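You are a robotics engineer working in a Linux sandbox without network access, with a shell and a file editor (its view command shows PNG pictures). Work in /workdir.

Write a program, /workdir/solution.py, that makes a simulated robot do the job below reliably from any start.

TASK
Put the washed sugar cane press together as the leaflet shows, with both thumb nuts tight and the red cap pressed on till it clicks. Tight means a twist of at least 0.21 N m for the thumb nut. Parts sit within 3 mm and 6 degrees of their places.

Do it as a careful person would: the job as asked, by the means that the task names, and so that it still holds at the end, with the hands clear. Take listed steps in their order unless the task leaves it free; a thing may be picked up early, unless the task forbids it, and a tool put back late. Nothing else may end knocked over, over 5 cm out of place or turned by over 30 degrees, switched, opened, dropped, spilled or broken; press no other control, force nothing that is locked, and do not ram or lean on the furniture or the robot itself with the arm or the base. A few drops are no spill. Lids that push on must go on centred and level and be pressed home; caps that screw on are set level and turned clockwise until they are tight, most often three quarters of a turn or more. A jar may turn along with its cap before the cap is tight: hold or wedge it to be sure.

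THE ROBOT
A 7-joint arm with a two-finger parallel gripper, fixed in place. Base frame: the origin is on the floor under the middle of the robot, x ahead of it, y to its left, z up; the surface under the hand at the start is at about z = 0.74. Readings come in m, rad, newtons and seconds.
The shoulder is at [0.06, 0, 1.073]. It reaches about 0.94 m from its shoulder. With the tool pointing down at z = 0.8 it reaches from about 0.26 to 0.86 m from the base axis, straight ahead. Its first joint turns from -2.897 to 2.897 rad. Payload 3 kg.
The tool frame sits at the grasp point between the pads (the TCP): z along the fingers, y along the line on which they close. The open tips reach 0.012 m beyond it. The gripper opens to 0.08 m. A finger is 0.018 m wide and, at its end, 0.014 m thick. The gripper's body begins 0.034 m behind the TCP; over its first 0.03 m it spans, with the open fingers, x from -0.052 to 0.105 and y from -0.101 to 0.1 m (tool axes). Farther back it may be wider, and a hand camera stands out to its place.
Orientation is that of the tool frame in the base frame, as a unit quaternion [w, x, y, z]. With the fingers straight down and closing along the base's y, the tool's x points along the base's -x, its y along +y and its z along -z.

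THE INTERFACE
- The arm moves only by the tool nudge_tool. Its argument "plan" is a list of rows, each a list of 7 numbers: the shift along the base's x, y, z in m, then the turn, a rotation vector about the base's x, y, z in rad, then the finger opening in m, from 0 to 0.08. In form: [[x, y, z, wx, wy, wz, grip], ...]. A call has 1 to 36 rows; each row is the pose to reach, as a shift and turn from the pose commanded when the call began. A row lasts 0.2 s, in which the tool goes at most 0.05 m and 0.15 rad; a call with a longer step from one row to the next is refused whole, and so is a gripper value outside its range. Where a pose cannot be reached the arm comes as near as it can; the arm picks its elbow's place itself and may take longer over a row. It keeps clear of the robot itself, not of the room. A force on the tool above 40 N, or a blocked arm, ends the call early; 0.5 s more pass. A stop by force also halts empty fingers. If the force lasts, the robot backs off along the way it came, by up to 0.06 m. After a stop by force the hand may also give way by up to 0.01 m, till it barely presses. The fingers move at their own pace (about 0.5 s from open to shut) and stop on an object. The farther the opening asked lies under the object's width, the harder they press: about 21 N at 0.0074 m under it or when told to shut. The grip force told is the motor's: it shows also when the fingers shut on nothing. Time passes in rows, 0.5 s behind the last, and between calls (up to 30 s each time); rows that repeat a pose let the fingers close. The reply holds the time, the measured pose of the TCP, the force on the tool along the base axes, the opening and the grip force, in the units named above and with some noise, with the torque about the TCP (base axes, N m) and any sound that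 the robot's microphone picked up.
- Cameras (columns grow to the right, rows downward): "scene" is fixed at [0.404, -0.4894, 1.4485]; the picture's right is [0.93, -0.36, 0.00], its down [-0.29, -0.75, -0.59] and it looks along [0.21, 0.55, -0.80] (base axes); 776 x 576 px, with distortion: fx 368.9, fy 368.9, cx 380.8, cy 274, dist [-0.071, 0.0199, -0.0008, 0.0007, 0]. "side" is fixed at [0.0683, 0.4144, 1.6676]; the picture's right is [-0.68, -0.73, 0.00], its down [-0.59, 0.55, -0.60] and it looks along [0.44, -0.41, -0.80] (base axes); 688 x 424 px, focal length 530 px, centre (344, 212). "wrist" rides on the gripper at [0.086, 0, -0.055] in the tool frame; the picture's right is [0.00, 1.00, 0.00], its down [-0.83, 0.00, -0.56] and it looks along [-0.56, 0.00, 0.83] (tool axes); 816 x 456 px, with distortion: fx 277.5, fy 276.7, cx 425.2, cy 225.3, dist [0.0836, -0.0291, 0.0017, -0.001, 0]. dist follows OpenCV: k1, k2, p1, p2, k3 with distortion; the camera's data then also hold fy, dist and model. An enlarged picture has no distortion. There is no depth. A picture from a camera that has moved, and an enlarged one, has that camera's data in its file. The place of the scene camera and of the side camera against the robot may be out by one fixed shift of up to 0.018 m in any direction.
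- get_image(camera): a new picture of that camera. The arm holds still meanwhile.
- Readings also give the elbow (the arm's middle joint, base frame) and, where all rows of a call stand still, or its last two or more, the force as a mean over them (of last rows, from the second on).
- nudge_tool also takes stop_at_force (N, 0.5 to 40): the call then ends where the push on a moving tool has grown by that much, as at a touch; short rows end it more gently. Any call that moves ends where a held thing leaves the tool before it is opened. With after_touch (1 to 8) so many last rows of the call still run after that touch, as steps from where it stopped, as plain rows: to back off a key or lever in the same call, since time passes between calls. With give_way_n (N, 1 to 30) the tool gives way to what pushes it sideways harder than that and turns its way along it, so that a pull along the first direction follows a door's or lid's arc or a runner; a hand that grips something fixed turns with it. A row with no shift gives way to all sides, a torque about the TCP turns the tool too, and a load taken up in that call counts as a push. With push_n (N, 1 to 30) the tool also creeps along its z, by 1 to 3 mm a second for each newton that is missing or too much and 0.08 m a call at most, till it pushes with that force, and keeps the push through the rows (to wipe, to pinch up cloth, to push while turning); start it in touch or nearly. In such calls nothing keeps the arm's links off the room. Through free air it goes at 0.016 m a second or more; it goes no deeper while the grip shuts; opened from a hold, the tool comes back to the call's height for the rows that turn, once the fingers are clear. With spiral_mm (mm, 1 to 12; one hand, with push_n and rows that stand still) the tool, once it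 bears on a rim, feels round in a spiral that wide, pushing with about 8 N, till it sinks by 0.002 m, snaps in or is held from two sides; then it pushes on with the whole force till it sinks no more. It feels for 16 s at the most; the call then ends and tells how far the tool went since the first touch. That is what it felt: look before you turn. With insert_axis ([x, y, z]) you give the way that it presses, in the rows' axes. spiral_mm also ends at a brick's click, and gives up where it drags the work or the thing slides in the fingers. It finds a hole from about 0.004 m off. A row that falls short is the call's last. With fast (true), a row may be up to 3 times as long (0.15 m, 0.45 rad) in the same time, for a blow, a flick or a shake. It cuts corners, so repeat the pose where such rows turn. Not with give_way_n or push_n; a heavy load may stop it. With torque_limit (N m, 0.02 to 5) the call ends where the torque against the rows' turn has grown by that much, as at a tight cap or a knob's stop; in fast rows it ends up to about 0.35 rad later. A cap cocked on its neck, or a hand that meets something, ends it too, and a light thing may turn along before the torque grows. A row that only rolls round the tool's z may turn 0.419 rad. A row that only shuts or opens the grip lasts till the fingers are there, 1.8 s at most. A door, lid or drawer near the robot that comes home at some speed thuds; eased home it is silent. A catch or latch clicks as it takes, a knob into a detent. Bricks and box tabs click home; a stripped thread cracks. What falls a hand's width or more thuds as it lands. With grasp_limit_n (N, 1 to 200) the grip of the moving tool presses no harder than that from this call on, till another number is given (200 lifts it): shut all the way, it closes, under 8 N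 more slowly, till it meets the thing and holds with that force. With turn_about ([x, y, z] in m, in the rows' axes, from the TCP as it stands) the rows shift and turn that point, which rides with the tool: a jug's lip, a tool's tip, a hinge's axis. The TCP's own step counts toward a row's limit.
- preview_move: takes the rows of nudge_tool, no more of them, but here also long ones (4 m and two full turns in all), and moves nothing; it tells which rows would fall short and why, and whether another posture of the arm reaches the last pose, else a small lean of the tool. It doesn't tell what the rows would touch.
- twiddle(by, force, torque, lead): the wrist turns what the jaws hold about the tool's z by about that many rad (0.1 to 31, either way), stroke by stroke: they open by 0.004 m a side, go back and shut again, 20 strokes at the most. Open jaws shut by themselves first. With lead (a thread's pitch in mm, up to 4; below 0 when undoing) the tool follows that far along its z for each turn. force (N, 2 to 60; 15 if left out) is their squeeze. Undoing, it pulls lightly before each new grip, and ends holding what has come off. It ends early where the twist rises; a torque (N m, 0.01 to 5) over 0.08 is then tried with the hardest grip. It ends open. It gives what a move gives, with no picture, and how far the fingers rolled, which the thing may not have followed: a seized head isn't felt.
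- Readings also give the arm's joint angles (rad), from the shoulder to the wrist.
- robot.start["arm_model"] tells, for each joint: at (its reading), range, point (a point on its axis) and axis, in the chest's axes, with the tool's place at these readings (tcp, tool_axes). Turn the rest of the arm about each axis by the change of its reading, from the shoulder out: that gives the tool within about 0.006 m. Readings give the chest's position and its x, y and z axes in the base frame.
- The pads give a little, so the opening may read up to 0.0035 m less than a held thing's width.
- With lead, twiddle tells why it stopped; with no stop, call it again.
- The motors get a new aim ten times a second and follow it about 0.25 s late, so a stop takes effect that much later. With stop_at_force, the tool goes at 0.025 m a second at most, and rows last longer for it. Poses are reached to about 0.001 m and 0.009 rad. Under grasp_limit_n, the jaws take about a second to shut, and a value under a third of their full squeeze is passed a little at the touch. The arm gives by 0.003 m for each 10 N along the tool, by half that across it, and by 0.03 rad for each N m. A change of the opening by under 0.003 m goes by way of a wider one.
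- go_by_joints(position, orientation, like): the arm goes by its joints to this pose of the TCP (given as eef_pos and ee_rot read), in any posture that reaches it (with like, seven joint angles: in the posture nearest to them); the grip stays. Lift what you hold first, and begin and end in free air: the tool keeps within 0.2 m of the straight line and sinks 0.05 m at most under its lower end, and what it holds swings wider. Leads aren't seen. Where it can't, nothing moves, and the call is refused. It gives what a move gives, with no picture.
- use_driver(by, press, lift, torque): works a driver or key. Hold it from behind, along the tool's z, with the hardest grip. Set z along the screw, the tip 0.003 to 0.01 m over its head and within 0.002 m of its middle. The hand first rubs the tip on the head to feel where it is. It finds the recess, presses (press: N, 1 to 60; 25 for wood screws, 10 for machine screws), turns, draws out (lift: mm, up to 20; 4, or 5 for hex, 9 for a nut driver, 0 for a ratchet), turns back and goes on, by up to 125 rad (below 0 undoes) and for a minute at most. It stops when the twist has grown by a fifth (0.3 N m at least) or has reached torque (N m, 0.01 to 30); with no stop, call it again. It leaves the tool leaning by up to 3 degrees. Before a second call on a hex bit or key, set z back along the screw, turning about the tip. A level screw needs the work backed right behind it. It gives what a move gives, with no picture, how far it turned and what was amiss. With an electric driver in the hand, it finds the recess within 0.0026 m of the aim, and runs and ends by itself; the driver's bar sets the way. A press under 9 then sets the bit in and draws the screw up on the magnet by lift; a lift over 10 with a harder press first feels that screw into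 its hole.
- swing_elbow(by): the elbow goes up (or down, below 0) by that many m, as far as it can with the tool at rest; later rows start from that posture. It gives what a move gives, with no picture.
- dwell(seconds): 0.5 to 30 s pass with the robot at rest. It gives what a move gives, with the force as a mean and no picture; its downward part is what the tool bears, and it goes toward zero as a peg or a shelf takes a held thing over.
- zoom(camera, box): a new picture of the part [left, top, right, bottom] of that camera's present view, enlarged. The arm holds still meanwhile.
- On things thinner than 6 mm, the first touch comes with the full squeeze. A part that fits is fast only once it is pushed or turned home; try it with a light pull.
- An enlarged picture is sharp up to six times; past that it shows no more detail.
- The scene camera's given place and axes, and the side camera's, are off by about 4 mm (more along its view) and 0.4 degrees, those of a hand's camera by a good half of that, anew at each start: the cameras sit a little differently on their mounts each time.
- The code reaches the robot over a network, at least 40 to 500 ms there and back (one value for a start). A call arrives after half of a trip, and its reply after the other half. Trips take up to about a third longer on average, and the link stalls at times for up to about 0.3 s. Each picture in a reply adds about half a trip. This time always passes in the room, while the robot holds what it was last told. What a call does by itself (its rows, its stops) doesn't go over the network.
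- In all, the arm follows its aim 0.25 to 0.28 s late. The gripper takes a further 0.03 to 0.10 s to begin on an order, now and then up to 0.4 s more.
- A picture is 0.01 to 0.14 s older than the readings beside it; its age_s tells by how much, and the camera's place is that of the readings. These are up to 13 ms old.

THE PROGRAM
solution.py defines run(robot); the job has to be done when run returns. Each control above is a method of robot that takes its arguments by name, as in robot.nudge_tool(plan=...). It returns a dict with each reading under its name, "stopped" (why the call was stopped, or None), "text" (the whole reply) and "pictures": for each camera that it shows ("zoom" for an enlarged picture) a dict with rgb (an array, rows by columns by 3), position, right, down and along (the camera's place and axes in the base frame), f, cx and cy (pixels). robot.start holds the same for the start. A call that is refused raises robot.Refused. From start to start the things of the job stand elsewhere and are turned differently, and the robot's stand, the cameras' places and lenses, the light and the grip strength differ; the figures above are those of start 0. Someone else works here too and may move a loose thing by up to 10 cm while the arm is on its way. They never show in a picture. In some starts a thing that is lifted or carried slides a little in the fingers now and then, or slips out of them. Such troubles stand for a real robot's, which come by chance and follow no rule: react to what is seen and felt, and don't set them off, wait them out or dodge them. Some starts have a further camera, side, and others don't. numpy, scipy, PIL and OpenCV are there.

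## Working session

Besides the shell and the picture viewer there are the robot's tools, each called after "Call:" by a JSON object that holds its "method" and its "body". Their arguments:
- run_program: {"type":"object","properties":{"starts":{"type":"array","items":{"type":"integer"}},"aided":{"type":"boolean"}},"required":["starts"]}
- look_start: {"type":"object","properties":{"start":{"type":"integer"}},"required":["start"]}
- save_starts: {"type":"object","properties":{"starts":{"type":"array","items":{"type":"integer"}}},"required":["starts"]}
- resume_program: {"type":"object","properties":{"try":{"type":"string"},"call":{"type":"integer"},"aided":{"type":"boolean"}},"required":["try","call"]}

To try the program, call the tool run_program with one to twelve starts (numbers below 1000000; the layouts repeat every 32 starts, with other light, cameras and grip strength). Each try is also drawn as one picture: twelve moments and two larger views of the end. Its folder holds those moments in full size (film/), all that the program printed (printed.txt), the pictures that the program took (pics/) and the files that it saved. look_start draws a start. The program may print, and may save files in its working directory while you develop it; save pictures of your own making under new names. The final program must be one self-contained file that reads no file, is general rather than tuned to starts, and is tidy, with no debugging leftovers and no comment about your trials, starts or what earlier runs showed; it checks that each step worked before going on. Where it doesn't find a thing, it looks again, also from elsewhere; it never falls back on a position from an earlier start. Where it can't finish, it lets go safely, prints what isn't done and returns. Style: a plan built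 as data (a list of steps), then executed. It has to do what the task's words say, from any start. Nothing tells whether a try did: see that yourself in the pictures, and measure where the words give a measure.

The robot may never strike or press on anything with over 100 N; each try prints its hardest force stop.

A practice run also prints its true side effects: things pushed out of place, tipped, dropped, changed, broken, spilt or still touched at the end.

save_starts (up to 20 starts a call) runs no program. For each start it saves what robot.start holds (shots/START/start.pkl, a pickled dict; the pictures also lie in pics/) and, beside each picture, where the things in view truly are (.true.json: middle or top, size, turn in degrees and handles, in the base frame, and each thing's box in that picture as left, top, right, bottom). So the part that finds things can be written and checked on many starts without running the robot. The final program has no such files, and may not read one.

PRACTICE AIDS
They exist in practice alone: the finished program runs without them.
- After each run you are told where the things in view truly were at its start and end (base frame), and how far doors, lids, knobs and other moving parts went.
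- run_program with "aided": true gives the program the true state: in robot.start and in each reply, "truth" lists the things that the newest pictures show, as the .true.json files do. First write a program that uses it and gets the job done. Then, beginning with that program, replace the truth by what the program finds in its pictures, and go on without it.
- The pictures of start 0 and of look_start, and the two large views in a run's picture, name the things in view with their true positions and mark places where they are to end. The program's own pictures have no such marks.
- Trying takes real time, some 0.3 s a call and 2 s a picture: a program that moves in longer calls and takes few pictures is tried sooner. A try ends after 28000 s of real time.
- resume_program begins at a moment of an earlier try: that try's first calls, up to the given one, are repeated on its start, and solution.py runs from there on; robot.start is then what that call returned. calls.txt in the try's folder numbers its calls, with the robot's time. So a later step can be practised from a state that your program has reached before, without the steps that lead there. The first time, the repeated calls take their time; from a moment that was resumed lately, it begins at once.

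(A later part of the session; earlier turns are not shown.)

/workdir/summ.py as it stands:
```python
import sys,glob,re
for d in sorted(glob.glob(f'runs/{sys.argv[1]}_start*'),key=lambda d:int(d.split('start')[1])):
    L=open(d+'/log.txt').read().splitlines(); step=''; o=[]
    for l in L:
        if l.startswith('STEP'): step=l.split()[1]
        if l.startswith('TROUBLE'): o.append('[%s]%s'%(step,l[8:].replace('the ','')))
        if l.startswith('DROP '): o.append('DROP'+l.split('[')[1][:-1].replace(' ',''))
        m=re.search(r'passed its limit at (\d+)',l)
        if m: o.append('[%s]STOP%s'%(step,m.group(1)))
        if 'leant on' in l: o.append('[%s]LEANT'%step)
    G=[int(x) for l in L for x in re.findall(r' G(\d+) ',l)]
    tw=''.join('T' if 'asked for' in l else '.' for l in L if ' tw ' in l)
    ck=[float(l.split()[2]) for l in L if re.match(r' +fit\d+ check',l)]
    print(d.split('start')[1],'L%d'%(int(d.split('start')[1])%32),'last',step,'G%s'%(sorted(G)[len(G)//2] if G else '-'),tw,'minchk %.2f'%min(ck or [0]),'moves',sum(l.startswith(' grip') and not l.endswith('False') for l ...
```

Call:
{"method": "run_program", "body": {"starts": [17,21,22,23,24,26,27,28,29,30,31,45]}}

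```text
start 17: the program ran to its end; ended at 1373 s after 448 calls; force stops 0; side effects: none; picture: runs/021_start17/film.png
truly, at the start (base frame, m): juice strainer middle [0.548, -0.316, 0.751], turned 6.0 degrees; bronze bushing middle [0.759, -0.494, 0.751], turned 70.0 degrees; bronze bushing middle [0.744, -0.201, 0.751], turned 164.0 degrees; bronze bushing middle [0.459, -0.09, 0.751], turned 12.0 degrees; short roller middle [0.478, -0.021, 0.793], turned 108.0 degrees; short roller middle [0.457, 0.17, 0.793], turned -63.0 degrees; long roller middle [0.844, 0.207, 0.802], turned 118.0 degrees; top plate middle [0.586, 0.226, 0.746], turned -103.0 degrees; gear middle [0.532, -0.14, 0.747], turned 9.0 degrees; gear middle [0.74, -0.417, 0.747], turned -110.0 degrees; gear middle [0.627, -0.395, 0.747], turned -38.0 degrees; crank middle [0.45, 0.307, 0.771], turned -3.0 degrees; thumb nut middle [0.537, -0.466, 0.746], turned 97.0 degrees; thumb nut middle [0.45, -0.166, 0.746], turned -32.0 degrees; crank cap middle [0.475, -0.258, 0.748], turned -68.0 degrees
truly, at the end (base frame, m): juice strainer middle [0.591, -0.07, 0.792], turned 9.0 degrees; bronze bushing middle [0.676, -0.106, 0.793], turned 150.0 degrees; bronze bushing middle [0.644, -0.07, 0.793], turned -73.0 degrees; bronze bushing middle [0.676, -0.034, 0.793], turned 148.0 degrees; short roller middle [0.676, -0.034, 0.839], turned 144.0 degrees; short roller middle [0.676, -0.106, 0.839], turned -83.0 degrees; long roller middle [0.644, -0.07, 0.849], turned 28.0 degrees; top plate middle [0.66, -0.07, 0.867], turned -90.0 degrees; gear middle [0.676, -0.034, 0.88], turned 81.0 degrees; gear middle [0.676, -0.106, 0.88], turned -22.0 degrees; gear middle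 [0.644, -0.07, 0.88], turned 28.0 degrees; crank middle [0.602, -0.093, 0.916], turned -151.0 degrees; thumb nut middle [0.66, -0.158, 0.879], turned 117.0 degrees; thumb nut middle [0.66, 0.018, 0.879], turned 37.0 degrees; crank cap middle [0.644, -0.07, 0.91], turned -78.0 degrees; leaflet middle [0.928, -0.133, 0.873], turned -86.0 degrees
gear: the gear slipped out of the fingers
The press is put together.

start 21: the program ran to its end; ended at 1270 s after 375 calls; force stops 0; side effects: none; picture: runs/021_start21/film.png
truly, at the start (base frame, m): juice strainer middle [0.399, 0.158, 0.751], turned -173.0 degrees; bronze bushing middle [0.731, 0.062, 0.751], turned -64.0 degrees; bronze bushing middle [0.847, 0.167, 0.751], turned 1.0 degrees; bronze bushing middle [0.648, 0.255, 0.751], turned -108.0 degrees; short roller middle [0.105, 0.552, 0.793], turned 45.0 degrees; short roller middle [0.496, 0.543, 0.793], turned -132.0 degrees; long roller middle [0.329, 0.705, 0.802], turned -6.0 degrees; top plate middle [0.216, 0.561, 0.746], turned -48.0 degrees; gear middle [0.597, 0.183, 0.747], turned 14.0 degrees; gear middle [0.648, 0.103, 0.747], turned 145.0 degrees; gear middle [0.549, 0.459, 0.747], turned -96.0 degrees; crank middle [0.207, 0.362, 0.771], turned -155.0 degrees; thumb nut middle [0.463, 0.223, 0.746], turned 65.0 degrees; thumb nut middle [0.351, 0.22, 0.746], turned -132.0 degrees; crank cap middle [0.752, 0.15, 0.748], turned 155.0 degrees
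truly, at the end (base frame, m): juice strainer middle [0.432, 0.332, 0.792], turned 154.0 degrees; bronze bushing middle [0.467, 0.419, 0.793], turned -10.0 degrees; bronze bushing middle [0.518, 0.368, 0.793], turned 112.0 degrees; bronze bushing middle [0.47, 0.371, 0.793], turned -128.0 degrees; short roller middle [0.518, 0.369, 0.839], turned 21.0 degrees; short roller middle [0.467, 0.419, 0.839], turned -87.0 degrees; long roller middle [0.47, 0.371, 0.848], turned 15.0 degrees; top plate middle [0.481, 0.382, 0.867], turned -45.0 degrees; gear middle [0.47, 0.371, 0.88], turned 14.0 degrees; gear middle [0.467, 0.419, 0.88], turned -144.0 degrees; gear middle [0.518, 0.369, 0.88], turned -156.0 degrees; crank middle [0.458, 0.325, 0.916], turned -104.0 degrees; thumb nut middle [0.418, 0.444, 0.879], turned 98.0 degrees; thumb nut middle [0.543, 0.32, 0.879], turned -147.0 degrees; crank cap middle [0.47, 0.371, 0.91], turned -174.0 degrees; leaflet middle [0.645, 0.602, 0.873], turned -42.0 degrees
plate: the plate slipped out of the fingers
The press is put together.

start 22: the program crashed; ended at 1744 s after 540 calls; force stops 0; side effects: none; picture: runs/021_start22/film.png
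truly, at the start (base frame, m): juice strainer middle [0.628, 0.184, 0.751], turned -153.0 degrees; bronze bushing middle [0.43, 0.238, 0.751], turned 143.0 degrees; bronze bushing middle [0.421, 0.399, 0.751], turned 146.0 degrees; bronze bushing middle [0.474, 0.192, 0.751], turned -56.0 degrees; short roller middle [0.284, 0.84, 0.793], turned 68.0 degrees; short roller middle [0.091, 0.682, 0.793], turned -24.0 degrees; long roller middle [0.033, 0.761, 0.802], turned -135.0 degrees; top plate middle [0.096, 0.561, 0.746], turned -135.0 degrees; gear middle [0.73, 0.232, 0.747], turned 178.0 degrees; gear middle [0.632, 0.37, 0.747], turned 129.0 degrees; gear middle [0.352, 0.206, 0.747], turned -112.0 degrees; crank middle [-0.024, 0.605, 0.771], turned 40.0 degrees; thumb nut middle [0.548, 0.446, 0.746], turned -174.0 degrees; thumb nut middle [0.455, 0.437, 0.746], turned 118.0 degrees; crank cap middle [0.673, 0.292, 0.748], turned -143.0 degrees
truly, at the end (base frame, m): juice strainer middle [0.29, 0.474, 0.792], turned -162.0 degrees; bronze bushing middle [0.325, 0.561, 0.793], turned 174.0 degrees; bronze bushing middle [0.328, 0.513, 0.793], turned 93.0 degrees; bronze bushing middle [0.377, 0.51, 0.793], turned 36.0 degrees; short roller middle [0.377, 0.51, 0.839], turned 51.0 degrees; short roller middle [0.325, 0.56, 0.839], turned -26.0 degrees; long roller middle [0.328, 0.513, 0.848], turned -106.0 degrees; top plate middle [0.339, 0.524, 0.867], turned -45.0 degrees; gear middle [0.377, 0.51, 0.88], turned -126.0 degrees; gear middle [0.326, 0.56, 0.88], turned 156.0 degrees; gear middle [0.328, 0.512, 0.88], turned -165.0 degrees; crank middle [0.055, 0.564, 0.771], turned 4.0 degrees; thumb nut middle [0.277, 0.586, 0.879], turned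 -172.0 degrees; thumb nut middle [0.401, 0.461, 0.879], turned -150.0 degrees; crank cap middle [0.673, 0.292, 0.748], turned -143.0 degrees; leaflet middle [0.572, 0.71, 0.873], turned -45.0 degrees
plate: the plate slipped out of the fingers
nut: the nut slipped out of the fingers
crank: the crank slipped out of the fingers
crank: the crank slipped out of the fingers
crank: the hand finds no way to grip the crank
crank: the hand finds no way to grip the crank
crank: the hand finds no way to grip the crank
crank: the hand finds no way to grip the crank
crank: the hand finds no way to grip the crank
too many troubles

start 23: the program ran to its end; ended at 1524 s after 540 calls; force stops 0; side effects: none; picture: runs/021_start23/film.png
truly, at the start (base frame, m): juice strainer middle [0.673, 0.307, 0.751], turned -38.0 degrees; bronze bushing middle [0.667, 0.114, 0.751], turned 73.0 degrees; bronze bushing middle [0.599, 0.101, 0.751], turned -90.0 degrees; bronze bushing middle [0.553, 0.046, 0.751], turned -21.0 degrees; short roller middle [0.404, 0.718, 0.762], turned 107.0 degrees; short roller middle [0.529, 0.516, 0.793], turned -163.0 degrees; long roller middle [0.42, 0.549, 0.802], turned 79.0 degrees; top plate middle [0.184, 0.492, 0.746], turned -6.0 degrees; gear middle [0.364, 0.238, 0.747], turned -92.0 degrees; gear middle [0.815, 0.137, 0.747], turned 4.0 degrees; gear middle [0.605, 0.261, 0.747], turned -177.0 degrees; crank middle [0.275, 0.331, 0.771], turned -73.0 degrees; thumb nut middle [0.531, 0.43, 0.746], turned -143.0 degrees; thumb nut middle [0.515, 0.154, 0.746], turned 87.0 degrees; crank cap middle [0.636, 0.19, 0.748], turned 17.0 degrees
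truly, at the end (base frame, m): juice strainer middle [0.432, 0.332, 0.792], turned -8.0 degrees; bronze bushing middle [0.467, 0.419, 0.793], turned 140.0 degrees; bronze bushing middle [0.47, 0.37, 0.793], turned -133.0 degrees; bronze bushing middle [0.518, 0.368, 0.793], turned 80.0 degrees; short roller middle [0.518, 0.368, 0.839], turned 147.0 degrees; short roller middle [0.467, 0.419, 0.839], turned -117.0 degrees; long roller middle [0.47, 0.37, 0.849], turned 75.0 degrees; top plate middle [0.481, 0.381, 0.867], turned -45.0 degrees; gear middle [0.518, 0.368, 0.88], turned 83.0 degrees; gear middle [0.467, 0.419, 0.88], turned 66.0 degrees; gear middle [0.47, 0.371, 0.88], turned 13.0 degrees; crank middle [0.458, 0.324, 0.916], turned -105.0 degrees; thumb nut middle [0.543, 0.32, 0.879], turned 170.0 degrees; thumb nut middle [0.419, 0.444, 0.879], turned 39.0 degrees; crank cap middle [0.47, 0.371, 0.91], turned -33.0 degrees; leaflet middle [0.73, 0.539, 0.873], turned -40.0 degrees
gear: the gear slipped out of the fingers
gear: the fingers did not close on the gear
gear: the gear did not go in
gear: the gear is not where it was seen
The press is put together.

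start 24: the program ran to its end; ended at 1898 s after 601 calls; force stops 0; side effects: none; picture: runs/021_start24/film.png
truly, at the start (base frame, m): juice strainer middle [0.606, 0.037, 0.751], turned -42.0 degrees; bronze bushing middle [0.391, 0.316, 0.751], turned 126.0 degrees; bronze bushing middle [0.471, 0.127, 0.751], turned 75.0 degrees; bronze bushing middle [0.691, 0.042, 0.751], turned 167.0 degrees; short roller middle [0.193, 0.627, 0.793], turned 151.0 degrees; short roller middle [0.387, 0.805, 0.793], turned 88.0 degrees; long roller middle [0.585, 0.547, 0.802], turned -179.0 degrees; top plate middle [0.261, 0.468, 0.746], turned -66.0 degrees; gear middle [0.707, 0.223, 0.747], turned 168.0 degrees; gear middle [0.805, -0.04, 0.747], turned -154.0 degrees; gear middle [0.645, 0.111, 0.747], turned 92.0 degrees; crank middle [0.469, 0.238, 0.771], turned -69.0 degrees; thumb nut middle [0.783, 0.163, 0.746], turned 146.0 degrees; thumb nut middle [0.618, 0.266, 0.746], turned -98.0 degrees; crank cap middle [0.761, 0.038, 0.748], turned 39.0 degrees
truly, at the end (base frame, m): juice strainer middle [0.502, 0.333, 0.792], turned -31.0 degrees; bronze bushing middle [0.54, 0.371, 0.793], turned 155.0 degrees; bronze bushing middle [0.537, 0.419, 0.793], turned 155.0 degrees; bronze bushing middle [0.589, 0.368, 0.793], turned -79.0 degrees; short roller middle [0.537, 0.419, 0.839], turned 153.0 degrees; short roller middle [0.589, 0.368, 0.839], turned -129.0 degrees; long roller middle [0.54, 0.37, 0.849], turned -163.0 degrees; top plate middle [0.551, 0.381, 0.867], turned -45.0 degrees; gear middle [0.54, 0.371, 0.88], turned 75.0 degrees; gear middle [0.589, 0.368, 0.88], turned -66.0 degrees; gear middle [0.537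, 0.419, 0.88], turned 156.0 degrees; crank middle [0.529, 0.324, 0.916], turned -103.0 degrees; thumb nut middle [0.614, 0.32, 0.879], turned -152.0 degrees; thumb nut middle [0.489, 0.444, 0.879], turned -18.0 degrees; crank cap middle [0.54, 0.37, 0.91], turned -100.0 degrees; leaflet middle [0.779, 0.561, 0.873], turned -45.0 degrees
short roller: the short roller slipped out of the fingers
crank: the crank slipped out of the fingers
cap: the cap slipped out of the fingers
The press is put together.

start 26: the program ran to its end; ended at 1171 s after 359 calls; force stops 0; side effects: none; picture: runs/021_start26/film.png
truly, at the start (base frame, m): juice strainer middle [0.705, 0.265, 0.751], turned 9.0 degrees; bronze bushing middle [0.582, 0.11, 0.751], turned -147.0 degrees; bronze bushing middle [0.417, 0.308, 0.751], turned 46.0 degrees; bronze bushing middle [0.607, 0.042, 0.751], turned 55.0 degrees; short roller middle [0.654, 0.446, 0.793], turned 10.0 degrees; short roller middle [0.23, 0.497, 0.793], turned 168.0 degrees; long roller middle [0.333, 0.462, 0.802], turned 178.0 degrees; top plate middle [0.245, 0.609, 0.746], turned 139.0 degrees; gear middle [0.569, 0.488, 0.747], turned 160.0 degrees; gear middle [0.817, 0.088, 0.747], turned 100.0 degrees; gear middle [0.631, 0.23, 0.747], turned 37.0 degrees; crank middle [0.287, 0.364, 0.771], turned -53.0 degrees; thumb nut middle [0.731, 0.176, 0.746], turned 99.0 degrees; thumb nut middle [0.6, 0.319, 0.746], turned -114.0 degrees; crank cap middle [0.521, 0.155, 0.748], turned -71.0 degrees
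truly, at the end (base frame, m): juice strainer middle [0.467, 0.368, 0.792], turned 0.0 degrees; bronze bushing middle [0.502, 0.454, 0.793], turned -98.0 degrees; bronze bushing middle [0.505, 0.406, 0.793], turned 78.0 degrees; bronze bushing middle [0.553, 0.404, 0.793], turned 155.0 degrees; short roller middle [0.502, 0.454, 0.839], turned 37.0 degrees; short roller middle [0.553, 0.404, 0.839], turned 147.0 degrees; long roller middle [0.505, 0.406, 0.849], turned -166.0 degrees; top plate middle [0.516, 0.418, 0.867], turned -45.0 degrees; gear middle [0.553, 0.404, 0.88], turned 144.0 degrees; gear middle [0.502, 0.454, 0.88], turned 156.0 degrees; gear middle [0.505, 0.407, 0.88], turned 74.0 degrees; crank middle [0.493, 0.36, 0.916], turned -105.0 degrees; thumb nut middle [0.578, 0.355, 0.879], turned 143.0 degrees; thumb nut middle [0.454, 0.48, 0.879], turned 178.0 degrees; crank cap middle [0.506, 0.407, 0.91], turned -62.0 degrees; leaflet middle [0.72, 0.635, 0.873], turned -46.0 degrees
The press is put together.

start 27: the program ran to its end; ended at 2103 s after 726 calls; force stops 0; side effects: none; picture: runs/021_start27/film.png
truly, at the start (base frame, m): juice strainer middle [0.662, 0.069, 0.751], turned -41.0 degrees; bronze bushing middle [0.352, 0.345, 0.751], turned -24.0 degrees; bronze bushing middle [0.715, 0.358, 0.751], turned 65.0 degrees; bronze bushing middle [0.597, 0.158, 0.751], turned -60.0 degrees; short roller middle [0.092, 0.675, 0.762], turned -38.0 degrees; short roller middle [0.257, 0.492, 0.793], turned -32.0 degrees; long roller middle [0.261, 0.854, 0.762], turned -38.0 degrees; top plate middle [0.225, 0.344, 0.746], turned 150.0 degrees; gear middle [0.473, 0.17, 0.747], turned 62.0 degrees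; gear middle [0.783, 0.296, 0.747], turned -145.0 degrees; gear middle [0.554, 0.374, 0.747], turned 28.0 degrees; crank middle [0.105, 0.551, 0.771], turned -129.0 degrees; thumb nut middle [0.398, 0.283, 0.746], turned 116.0 degrees; thumb nut middle [0.518, 0.047, 0.746], turned -21.0 degrees; crank cap middle [0.519, 0.298, 0.748], turned -41.0 degrees
truly, at the end (base frame, m): juice strainer middle [0.36, 0.404, 0.792], turned -54.0 degrees; bronze bushing middle [0.447, 0.439, 0.793], turned 108.0 degrees; bronze bushing middle [0.398, 0.442, 0.793], turned 97.0 degrees; bronze bushing middle [0.396, 0.49, 0.793], turned -11.0 degrees; short roller middle [0.447, 0.439, 0.839], turned -166.0 degrees; short roller middle [0.396, 0.49, 0.839], turned -82.0 degrees; long roller middle [0.399, 0.442, 0.849], turned -105.0 degrees; top plate middle [0.41, 0.453, 0.867], turned -45.0 degrees; gear middle [0.396, 0.49, 0.88], turned 95.0 degrees; gear middle [0.447, 0.439, 0.88], turned -45.0 degrees; gear middle [0.399, 0.443, 0.88], turned 18.0 degrees; crank middle [0.386, 0.396, 0.916], turned -105.0 degrees; thumb nut middle [0.348, 0.515, 0.879], turned 105.0 degrees; thumb nut middle [0.472, 0.391, 0.879], turned 54.0 degrees; crank cap middle [0.399, 0.443, 0.91], turned -119.0 degrees; leaflet middle [0.591, 0.654, 0.873], turned -55.0 degrees
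bushing: the fingers did not close on the bushing
long roller: the long roller slipped out of the fingers
long roller: the long roller slipped out of the fingers
long roller: the long roller slipped out of the fingers
nut: no nut was found
cap: the cap slipped out of the fingers
The press is put together.

start 28: the program ran to its end; ended at 1314 s after 420 calls; force stops 0; side effects: none; picture: runs/021_start28/film.png
truly, at the start (base frame, m): juice strainer middle [0.72, 0.268, 0.751], turned 136.0 degrees; bronze bushing middle [0.578, 0.447, 0.751], turned 122.0 degrees; bronze bushing middle [0.49, 0.144, 0.751], turned -99.0 degrees; bronze bushing middle [0.418, 0.195, 0.751], turned 5.0 degrees; short roller middle [0.183, 0.515, 0.793], turned -84.0 degrees; short roller middle [0.451, 0.545, 0.793], turned -52.0 degrees; long roller middle [0.315, 0.474, 0.802], turned -61.0 degrees; top plate middle [0.268, 0.35, 0.746], turned -60.0 degrees; gear middle [0.783, 0.188, 0.747], turned 132.0 degrees; gear middle [0.69, 0.059, 0.747], turned -1.0 degrees; gear middle [0.587, 0.269, 0.747], turned -106.0 degrees; crank middle [0.095, 0.468, 0.771], turned -79.0 degrees; thumb nut middle [0.641, -0.016, 0.746], turned 11.0 degrees; thumb nut middle [0.607, 0.347, 0.746], turned 146.0 degrees; crank cap middle [0.498, 0.22, 0.748], turned 42.0 degrees
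truly, at the end (base frame, m): juice strainer middle [0.431, 0.333, 0.792], turned 126.0 degrees; bronze bushing middle [0.469, 0.371, 0.793], turned 158.0 degrees; bronze bushing middle [0.518, 0.368, 0.793], turned -13.0 degrees; bronze bushing middle [0.467, 0.419, 0.793], turned 44.0 degrees; short roller middle [0.518, 0.368, 0.839], turned -124.0 degrees; short roller middle [0.466, 0.419, 0.839], turned -52.0 degrees; long roller middle [0.469, 0.371, 0.849], turned -40.0 degrees; top plate middle [0.481, 0.382, 0.867], turned -45.0 degrees; gear middle [0.469, 0.371, 0.88], turned -163.0 degrees; gear middle [0.466, 0.419, 0.88], turned 66.0 degrees; gear middle [0.518, 0.368, 0.88], turned 54.0 degrees; crank middle [0.461, 0.324, 0.916], turned -100.0 degrees; thumb nut middle [0.543, 0.32, 0.879], turned 113.0 degrees; thumb nut middle [0.418, 0.444, 0.879], turned 46.0 degrees; crank cap middle [0.469, 0.371, 0.91], turned 60.0 degrees; leaflet middle [0.708, 0.58, 0.873], turned -47.0 degrees
nut: no nut was found
nut: no nut was found
cap: the arm touched something
The press is put together.

start 29: the program ran to its end; ended at 1186 s after 357 calls; force stops 0; side effects: none; picture: runs/021_start29/film.png
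truly, at the start (base frame, m): juice strainer middle [0.898, -0.069, 0.751], turned -143.0 degrees; bronze bushing middle [0.713, -0.117, 0.751], turned 114.0 degrees; bronze bushing middle [0.771, 0.117, 0.751], turned -133.0 degrees; bronze bushing middle [0.324, 0.215, 0.751], turned 0.0 degrees; short roller middle [0.52, 0.598, 0.793], turned -88.0 degrees; short roller middle [0.695, 0.351, 0.793], turned 4.0 degrees; long roller middle [0.565, 0.442, 0.802], turned 44.0 degrees; top plate middle [0.342, 0.301, 0.746], turned -45.0 degrees; gear middle [0.658, -0.032, 0.747], turned -99.0 degrees; gear middle [0.907, 0.071, 0.747], turned -137.0 degrees; gear middle [0.526, 0.103, 0.747], turned -135.0 degrees; crank middle [0.203, 0.415, 0.771], turned 0.0 degrees; thumb nut middle [0.677, 0.056, 0.746], turned 117.0 degrees; thumb nut middle [0.733, 0.172, 0.746], turned -101.0 degrees; crank cap middle [0.644, 0.127, 0.748], turned -180.0 degrees
truly, at the end (base frame, m): juice strainer middle [0.537, 0.227, 0.792], turned -97.0 degrees; bronze bushing middle [0.624, 0.262, 0.793], turned -127.0 degrees; bronze bushing middle [0.575, 0.265, 0.793], turned -114.0 degrees; bronze bushing middle [0.572, 0.313, 0.793], turned 63.0 degrees; short roller middle [0.624, 0.262, 0.839], turned -94.0 degrees; short roller middle [0.572, 0.313, 0.839], turned 33.0 degrees; long roller middle [0.575, 0.265, 0.849], turned 73.0 degrees; top plate middle [0.586, 0.276, 0.867], turned -45.0 degrees; gear middle [0.572, 0.313, 0.88], turned -24.0 degrees; gear middle [0.624, 0.262, 0.88], turned -36.0 degrees; gear middle [0.576, 0.265, 0.88], turned -47.0 degrees; crank middle [0.561, 0.219, 0.916], turned -107.0 degrees; thumb nut middle [0.649, 0.214, 0.879],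 turned 17.0 degrees; thumb nut middle [0.525, 0.338, 0.879], turned 147.0 degrees; crank cap middle [0.576, 0.264, 0.91], turned 130.0 degrees; leaflet middle [0.818, 0.462, 0.873], turned -47.0 degrees
The press is put together.

start 30: the program ran to its end; ended at 1326 s after 374 calls; force stops 0; side effects: none; picture: runs/021_start30/film.png
truly, at the start (base frame, m): juice strainer middle [0.607, 0.155, 0.751], turned -67.0 degrees; bronze bushing middle [0.507, 0.196, 0.751], turned 151.0 degrees; bronze bushing middle [0.563, 0.076, 0.751], turned 37.0 degrees; bronze bushing middle [0.599, 0.49, 0.751], turned 122.0 degrees; short roller middle [0.739, 0.343, 0.793], turned 51.0 degrees; short roller middle [0.34, 0.728, 0.793], turned -160.0 degrees; long roller middle [0.518, 0.581, 0.802], turned -75.0 degrees; top plate middle [0.371, 0.486, 0.746], turned -45.0 degrees; gear middle [0.776, 0.025, 0.747], turned -93.0 degrees; gear middle [0.901, 0.14, 0.747], turned -169.0 degrees; gear middle [0.727, -0.107, 0.747], turned -146.0 degrees; crank middle [0.285, 0.395, 0.771], turned 83.0 degrees; thumb nut middle [0.689, -0.018, 0.746], turned 117.0 degrees; thumb nut middle [0.675, 0.119, 0.746], turned 81.0 degrees; crank cap middle [0.87, -0.032, 0.748], turned -115.0 degrees; roller holder middle [0.431, 0.544, 0.75], turned -45.0 degrees
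truly, at the end (base frame, m): juice strainer middle [0.572, 0.261, 0.792], turned -75.0 degrees; bronze bushing middle [0.611, 0.3, 0.793], turned -153.0 degrees; bronze bushing middle [0.659, 0.298, 0.793], turned 141.0 degrees; bronze bushing middle [0.608, 0.348, 0.793], turned 78.0 degrees; short roller middle [0.608, 0.349, 0.839], turned 93.0 degrees; short roller middle [0.659, 0.298, 0.839], turned -159.0 degrees; long roller middle [0.611, 0.3, 0.849], turned -45.0 degrees; top plate middle [0.622, 0.311, 0.867], turned -45.0 degrees; gear middle [0.611, 0.3, 0.88], turned 15.0 degrees; gear middle [0.659, 0.298, 0.88], turned 83.0 degrees; gear middle [0.608, 0.349, 0.88], turned 95.0 degrees; crank middle [0.599, 0.254, 0.916], turned -105.0 degrees; thumb nut middle [0.684, 0.249, 0.879], turned 179.0 degrees; thumb nut middle [0.56, 0.373, 0.879], turned 16.0 degrees; crank cap middle [0.611, 0.3, 0.91], turned -86.0 degrees; leaflet middle [0.877, 0.444, 0.873], turned -38.0 degrees
The press is put together.

start 31: the program ran to its end; ended at 1116 s after 379 calls; force stops 0; side effects: none; picture: runs/021_start31/film.png
truly, at the start (base frame, m): juice strainer middle [0.769, 0.087, 0.751], turned 118.0 degrees; bronze bushing middle [0.509, 0.138, 0.751], turned 33.0 degrees; bronze bushing middle [0.481, 0.288, 0.751], turned 100.0 degrees; bronze bushing middle [0.567, 0.295, 0.751], turned 113.0 degrees; short roller middle [0.482, 0.622, 0.793], turned -76.0 degrees; short roller middle [0.284, 0.436, 0.793], turned -150.0 degrees; long roller middle [0.383, 0.742, 0.802], turned -37.0 degrees; top plate middle [0.225, 0.608, 0.746], turned -36.0 degrees; gear middle [0.697, 0.429, 0.747], turned -31.0 degrees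; gear middle [0.718, 0.223, 0.747], turned -138.0 degrees; gear middle [0.609, 0.492, 0.747], turned 139.0 degrees; crank middle [0.073, 0.578, 0.771], turned 67.0 degrees; thumb nut middle [0.547, 0.239, 0.746], turned -46.0 degrees; thumb nut middle [0.632, 0.093, 0.746], turned -74.0 degrees; crank cap middle [0.372, 0.396, 0.748], turned -164.0 degrees
truly, at the end (base frame, m): juice strainer middle [0.431, 0.404, 0.792], turned 118.0 degrees; bronze bushing middle [0.518, 0.439, 0.793], turned 122.0 degrees; bronze bushing middle [0.47, 0.442, 0.793], turned 127.0 degrees; bronze bushing middle [0.467, 0.49, 0.793], turned 112.0 degrees; short roller middle [0.467, 0.49, 0.839], turned -82.0 degrees; short roller middle [0.518, 0.439, 0.839], turned -158.0 degrees; long roller middle [0.47, 0.442, 0.849], turned -44.0 degrees; top plate middle [0.481, 0.453, 0.867], turned -45.0 degrees; gear middle [0.467, 0.49, 0.88], turned 35.0 degrees; gear middle [0.518, 0.439, 0.88], turned -36.0 degrees; gear middle [0.47, 0.442, 0.88], turned -45.0 degrees; crank middle [0.458, 0.395, 0.916], turned -104.0 degrees; thumb nut middle [0.418, 0.515, 0.879], turned -4.0 degrees; thumb nut middle [0.543, 0.391, 0.879], turned -173.0 degrees; crank cap middle [0.47, 0.442, 0.91], turned -99.0 degrees; leaflet middle [0.679, 0.677, 0.873], turned -44.0 degrees
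nut: the nut slipped out of the fingers
The press is put together.

start 45: the program ran to its end; ended at 1196 s after 380 calls; force stops 0; side effects: none; picture: runs/021_start45/film.png
truly, at the start (base frame, m): juice strainer middle [0.356, -0.382, 0.751], turned 43.0 degrees; bronze bushing middle [0.413, -0.129, 0.751], turned 156.0 degrees; bronze bushing middle [0.422, -0.348, 0.751], turned -20.0 degrees; bronze bushing middle [0.369, -0.04, 0.751], turned 153.0 degrees; short roller middle [0.656, 0.073, 0.793], turned -118.0 degrees; short roller middle [0.428, 0.17, 0.793], turned 101.0 degrees; long roller middle [0.638, -0.002, 0.802], turned -30.0 degrees; top plate middle [0.335, 0.122, 0.746], turned -82.0 degrees; gear middle [0.801, -0.291, 0.747], turned -28.0 degrees; gear middle [0.492, -0.231, 0.747], turned 161.0 degrees; gear middle [0.706, -0.236, 0.747], turned -46.0 degrees; crank middle [0.43, 0.377, 0.771], turned -24.0 degrees; thumb nut middle [0.583, -0.204, 0.746], turned -23.0 degrees; thumb nut middle [0.682, -0.125, 0.746], turned 22.0 degrees; crank cap middle [0.443, -0.072, 0.748], turned 159.0 degrees; roller holder middle [0.59, 0.28, 0.75], turned -90.0 degrees
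truly, at the end (base frame, m): juice strainer middle [0.49, -0.02, 0.792], turned 63.0 degrees; bronze bushing middle [0.545, -0.02, 0.793], turned 90.0 degrees; bronze bushing middle [0.576, 0.016, 0.793], turned 134.0 degrees; bronze bushing middle [0.576, -0.056, 0.793], turned -123.0 degrees; short roller middle [0.576, 0.016, 0.839], turned -72.0 degrees; short roller middle [0.576, -0.056, 0.839], turned 97.0 degrees; long roller middle [0.545, -0.019, 0.849], turned 90.0 degrees; top plate middle [0.56, -0.019, 0.867], turned -90.0 degrees; gear middle [0.576, -0.056, 0.88], turned 98.0 degrees; gear middle [0.545, -0.02, 0.88], turned -150.0 degrees; gear middle [0.576, 0.016, 0.88], turned -10.0 degrees; crank middle [0.503, -0.044, 0.916], turned -150.0 degrees; thumb nut middle [0.56, -0.108, 0.879], turned -144.0 degrees; thumb nut middle [0.56, 0.068, 0.879], turned -35.0 degrees; crank cap middle [0.545, -0.02, 0.91], turned 100.0 degrees; leaflet middle [0.834, 0.062, 0.873], turned -91.0 degrees
The press is put together.
```

```bash
cd /workdir && ls && wc -l src/*.py
```

```text
S.py
a.py
build.py
d1.py
drops.py
e1.py
fitlib.py
fitpics.py
fits.py
holds.py
lay.py
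lib0.py
m1.py
m2.py
m3.py
pic.py
pics
plot.py
q.py
rep.py
runs
scen_drag.py
scen_drop.py
scen_slip.py
sheet.py
shots
solution.py
src
src_bak_s4
src_bak_s6
src_bak_s7
st.py
start0
summ.py
t1.py
t10.py
t11.py
t12.py
t13.py
t14.py
t15.py
t16.py
t17.py
t18.py
t19.py
t2.py
t20.py
t3.py
t4.py
t5.py
t6.py
t7.py
t8.py
t9.py
tmp
   69 src/dev.py
  363 src/p1_geometry.py
  211 src/p2_vision.py
  225 src/p3_detect.py
  179 src/p4_arm.py
  312 src/p5_plan.py
  582 src/p6_job.py
 1941 total
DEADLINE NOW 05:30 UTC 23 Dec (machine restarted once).
72: after a real slip the nut slid down the stud to 133.6 without catching the thread (normal catch at 140.5-140.9) -> spins for ever. Suspect it fell upside down; check.
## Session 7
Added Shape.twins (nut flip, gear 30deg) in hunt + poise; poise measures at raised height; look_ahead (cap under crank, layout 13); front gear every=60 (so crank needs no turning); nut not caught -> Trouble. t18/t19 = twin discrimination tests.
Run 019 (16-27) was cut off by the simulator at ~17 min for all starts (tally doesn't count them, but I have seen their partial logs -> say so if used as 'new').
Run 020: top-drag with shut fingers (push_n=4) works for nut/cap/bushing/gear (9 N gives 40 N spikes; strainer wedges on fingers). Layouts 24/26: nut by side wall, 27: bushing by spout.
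```

```bash
cd /workdir && export OMP_NUM_THREADS=1 OPENBLAS_NUM_THREADS=1 && python3 summ.py 021 | cut -c1-260 | head -120
```

```text
17 L17 last 14 G22 ..T....T minchk 0.78 moves 4 | [12]gear slipped out of fingers | The press is put together.
21 L21 last 14 G22 ...T..T minchk 0.81 moves 2 | [7]plate slipped out of fingers | The press is put together.
22 L22 last 13 G35 ..T..T minchk 0.80 moves 2 | [7]plate slipped out of fingers; [9]nut slipped out of fingers; [13]crank slipped out of fingers; [13]crank slipped out of fingers; [13]hand finds no way to grip crank; [13]hand finds no way to grip crank; [13]ha
23 L23 last 14 G39 ..T..T minchk 0.74 moves 3 | [11]gear slipped out of fingers; [11]fingers did not close on gear; [11]gear did not go in; [12]gear is not where it was seen | The press is put together.
24 L24 last 14 G29 ..T....T minchk 0.73 moves 6 | [5]short roller slipped out of fingers; [13]crank slipped out of fingers; [14]cap slipped out of fingers | The press is put together.
26 L26 last 14 G42 ..T..T minchk 0.79 moves 2 |  | The press is put together.
27 L27 last 14 G28 ..T..T minchk 0.80 moves 8 | [1]fingers did not close on bushing; [6]long roller slipped out of fingers; [6]long roller slipped out of fingers; [6]long roller slipped out of fingers; [9]no nut was found; [14]cap slipped out of fingers | The 
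28 L28 last 14 G39 ..T..T minchk 0.77 moves 4 | [9]no nut was found; [9]no nut was found; [14]LEANT; [14]arm touched something; [14]LEANT | The press is put together.
29 L29 last 14 G31 ..T..T minchk 0.82 moves 3 |  | The press is put together.
30 L30 last 14 G37 ...T.....T minchk 0.69 moves 2 |  | The press is put together.
31 L31 last 14 G39 ..T..T minchk 0.75 moves 2 | [9]nut slipped out of fingers | The press is put together.
45 L13 last 14 G39 ..T..T minchk 0.76 moves 4 |  | The press is put together.
```

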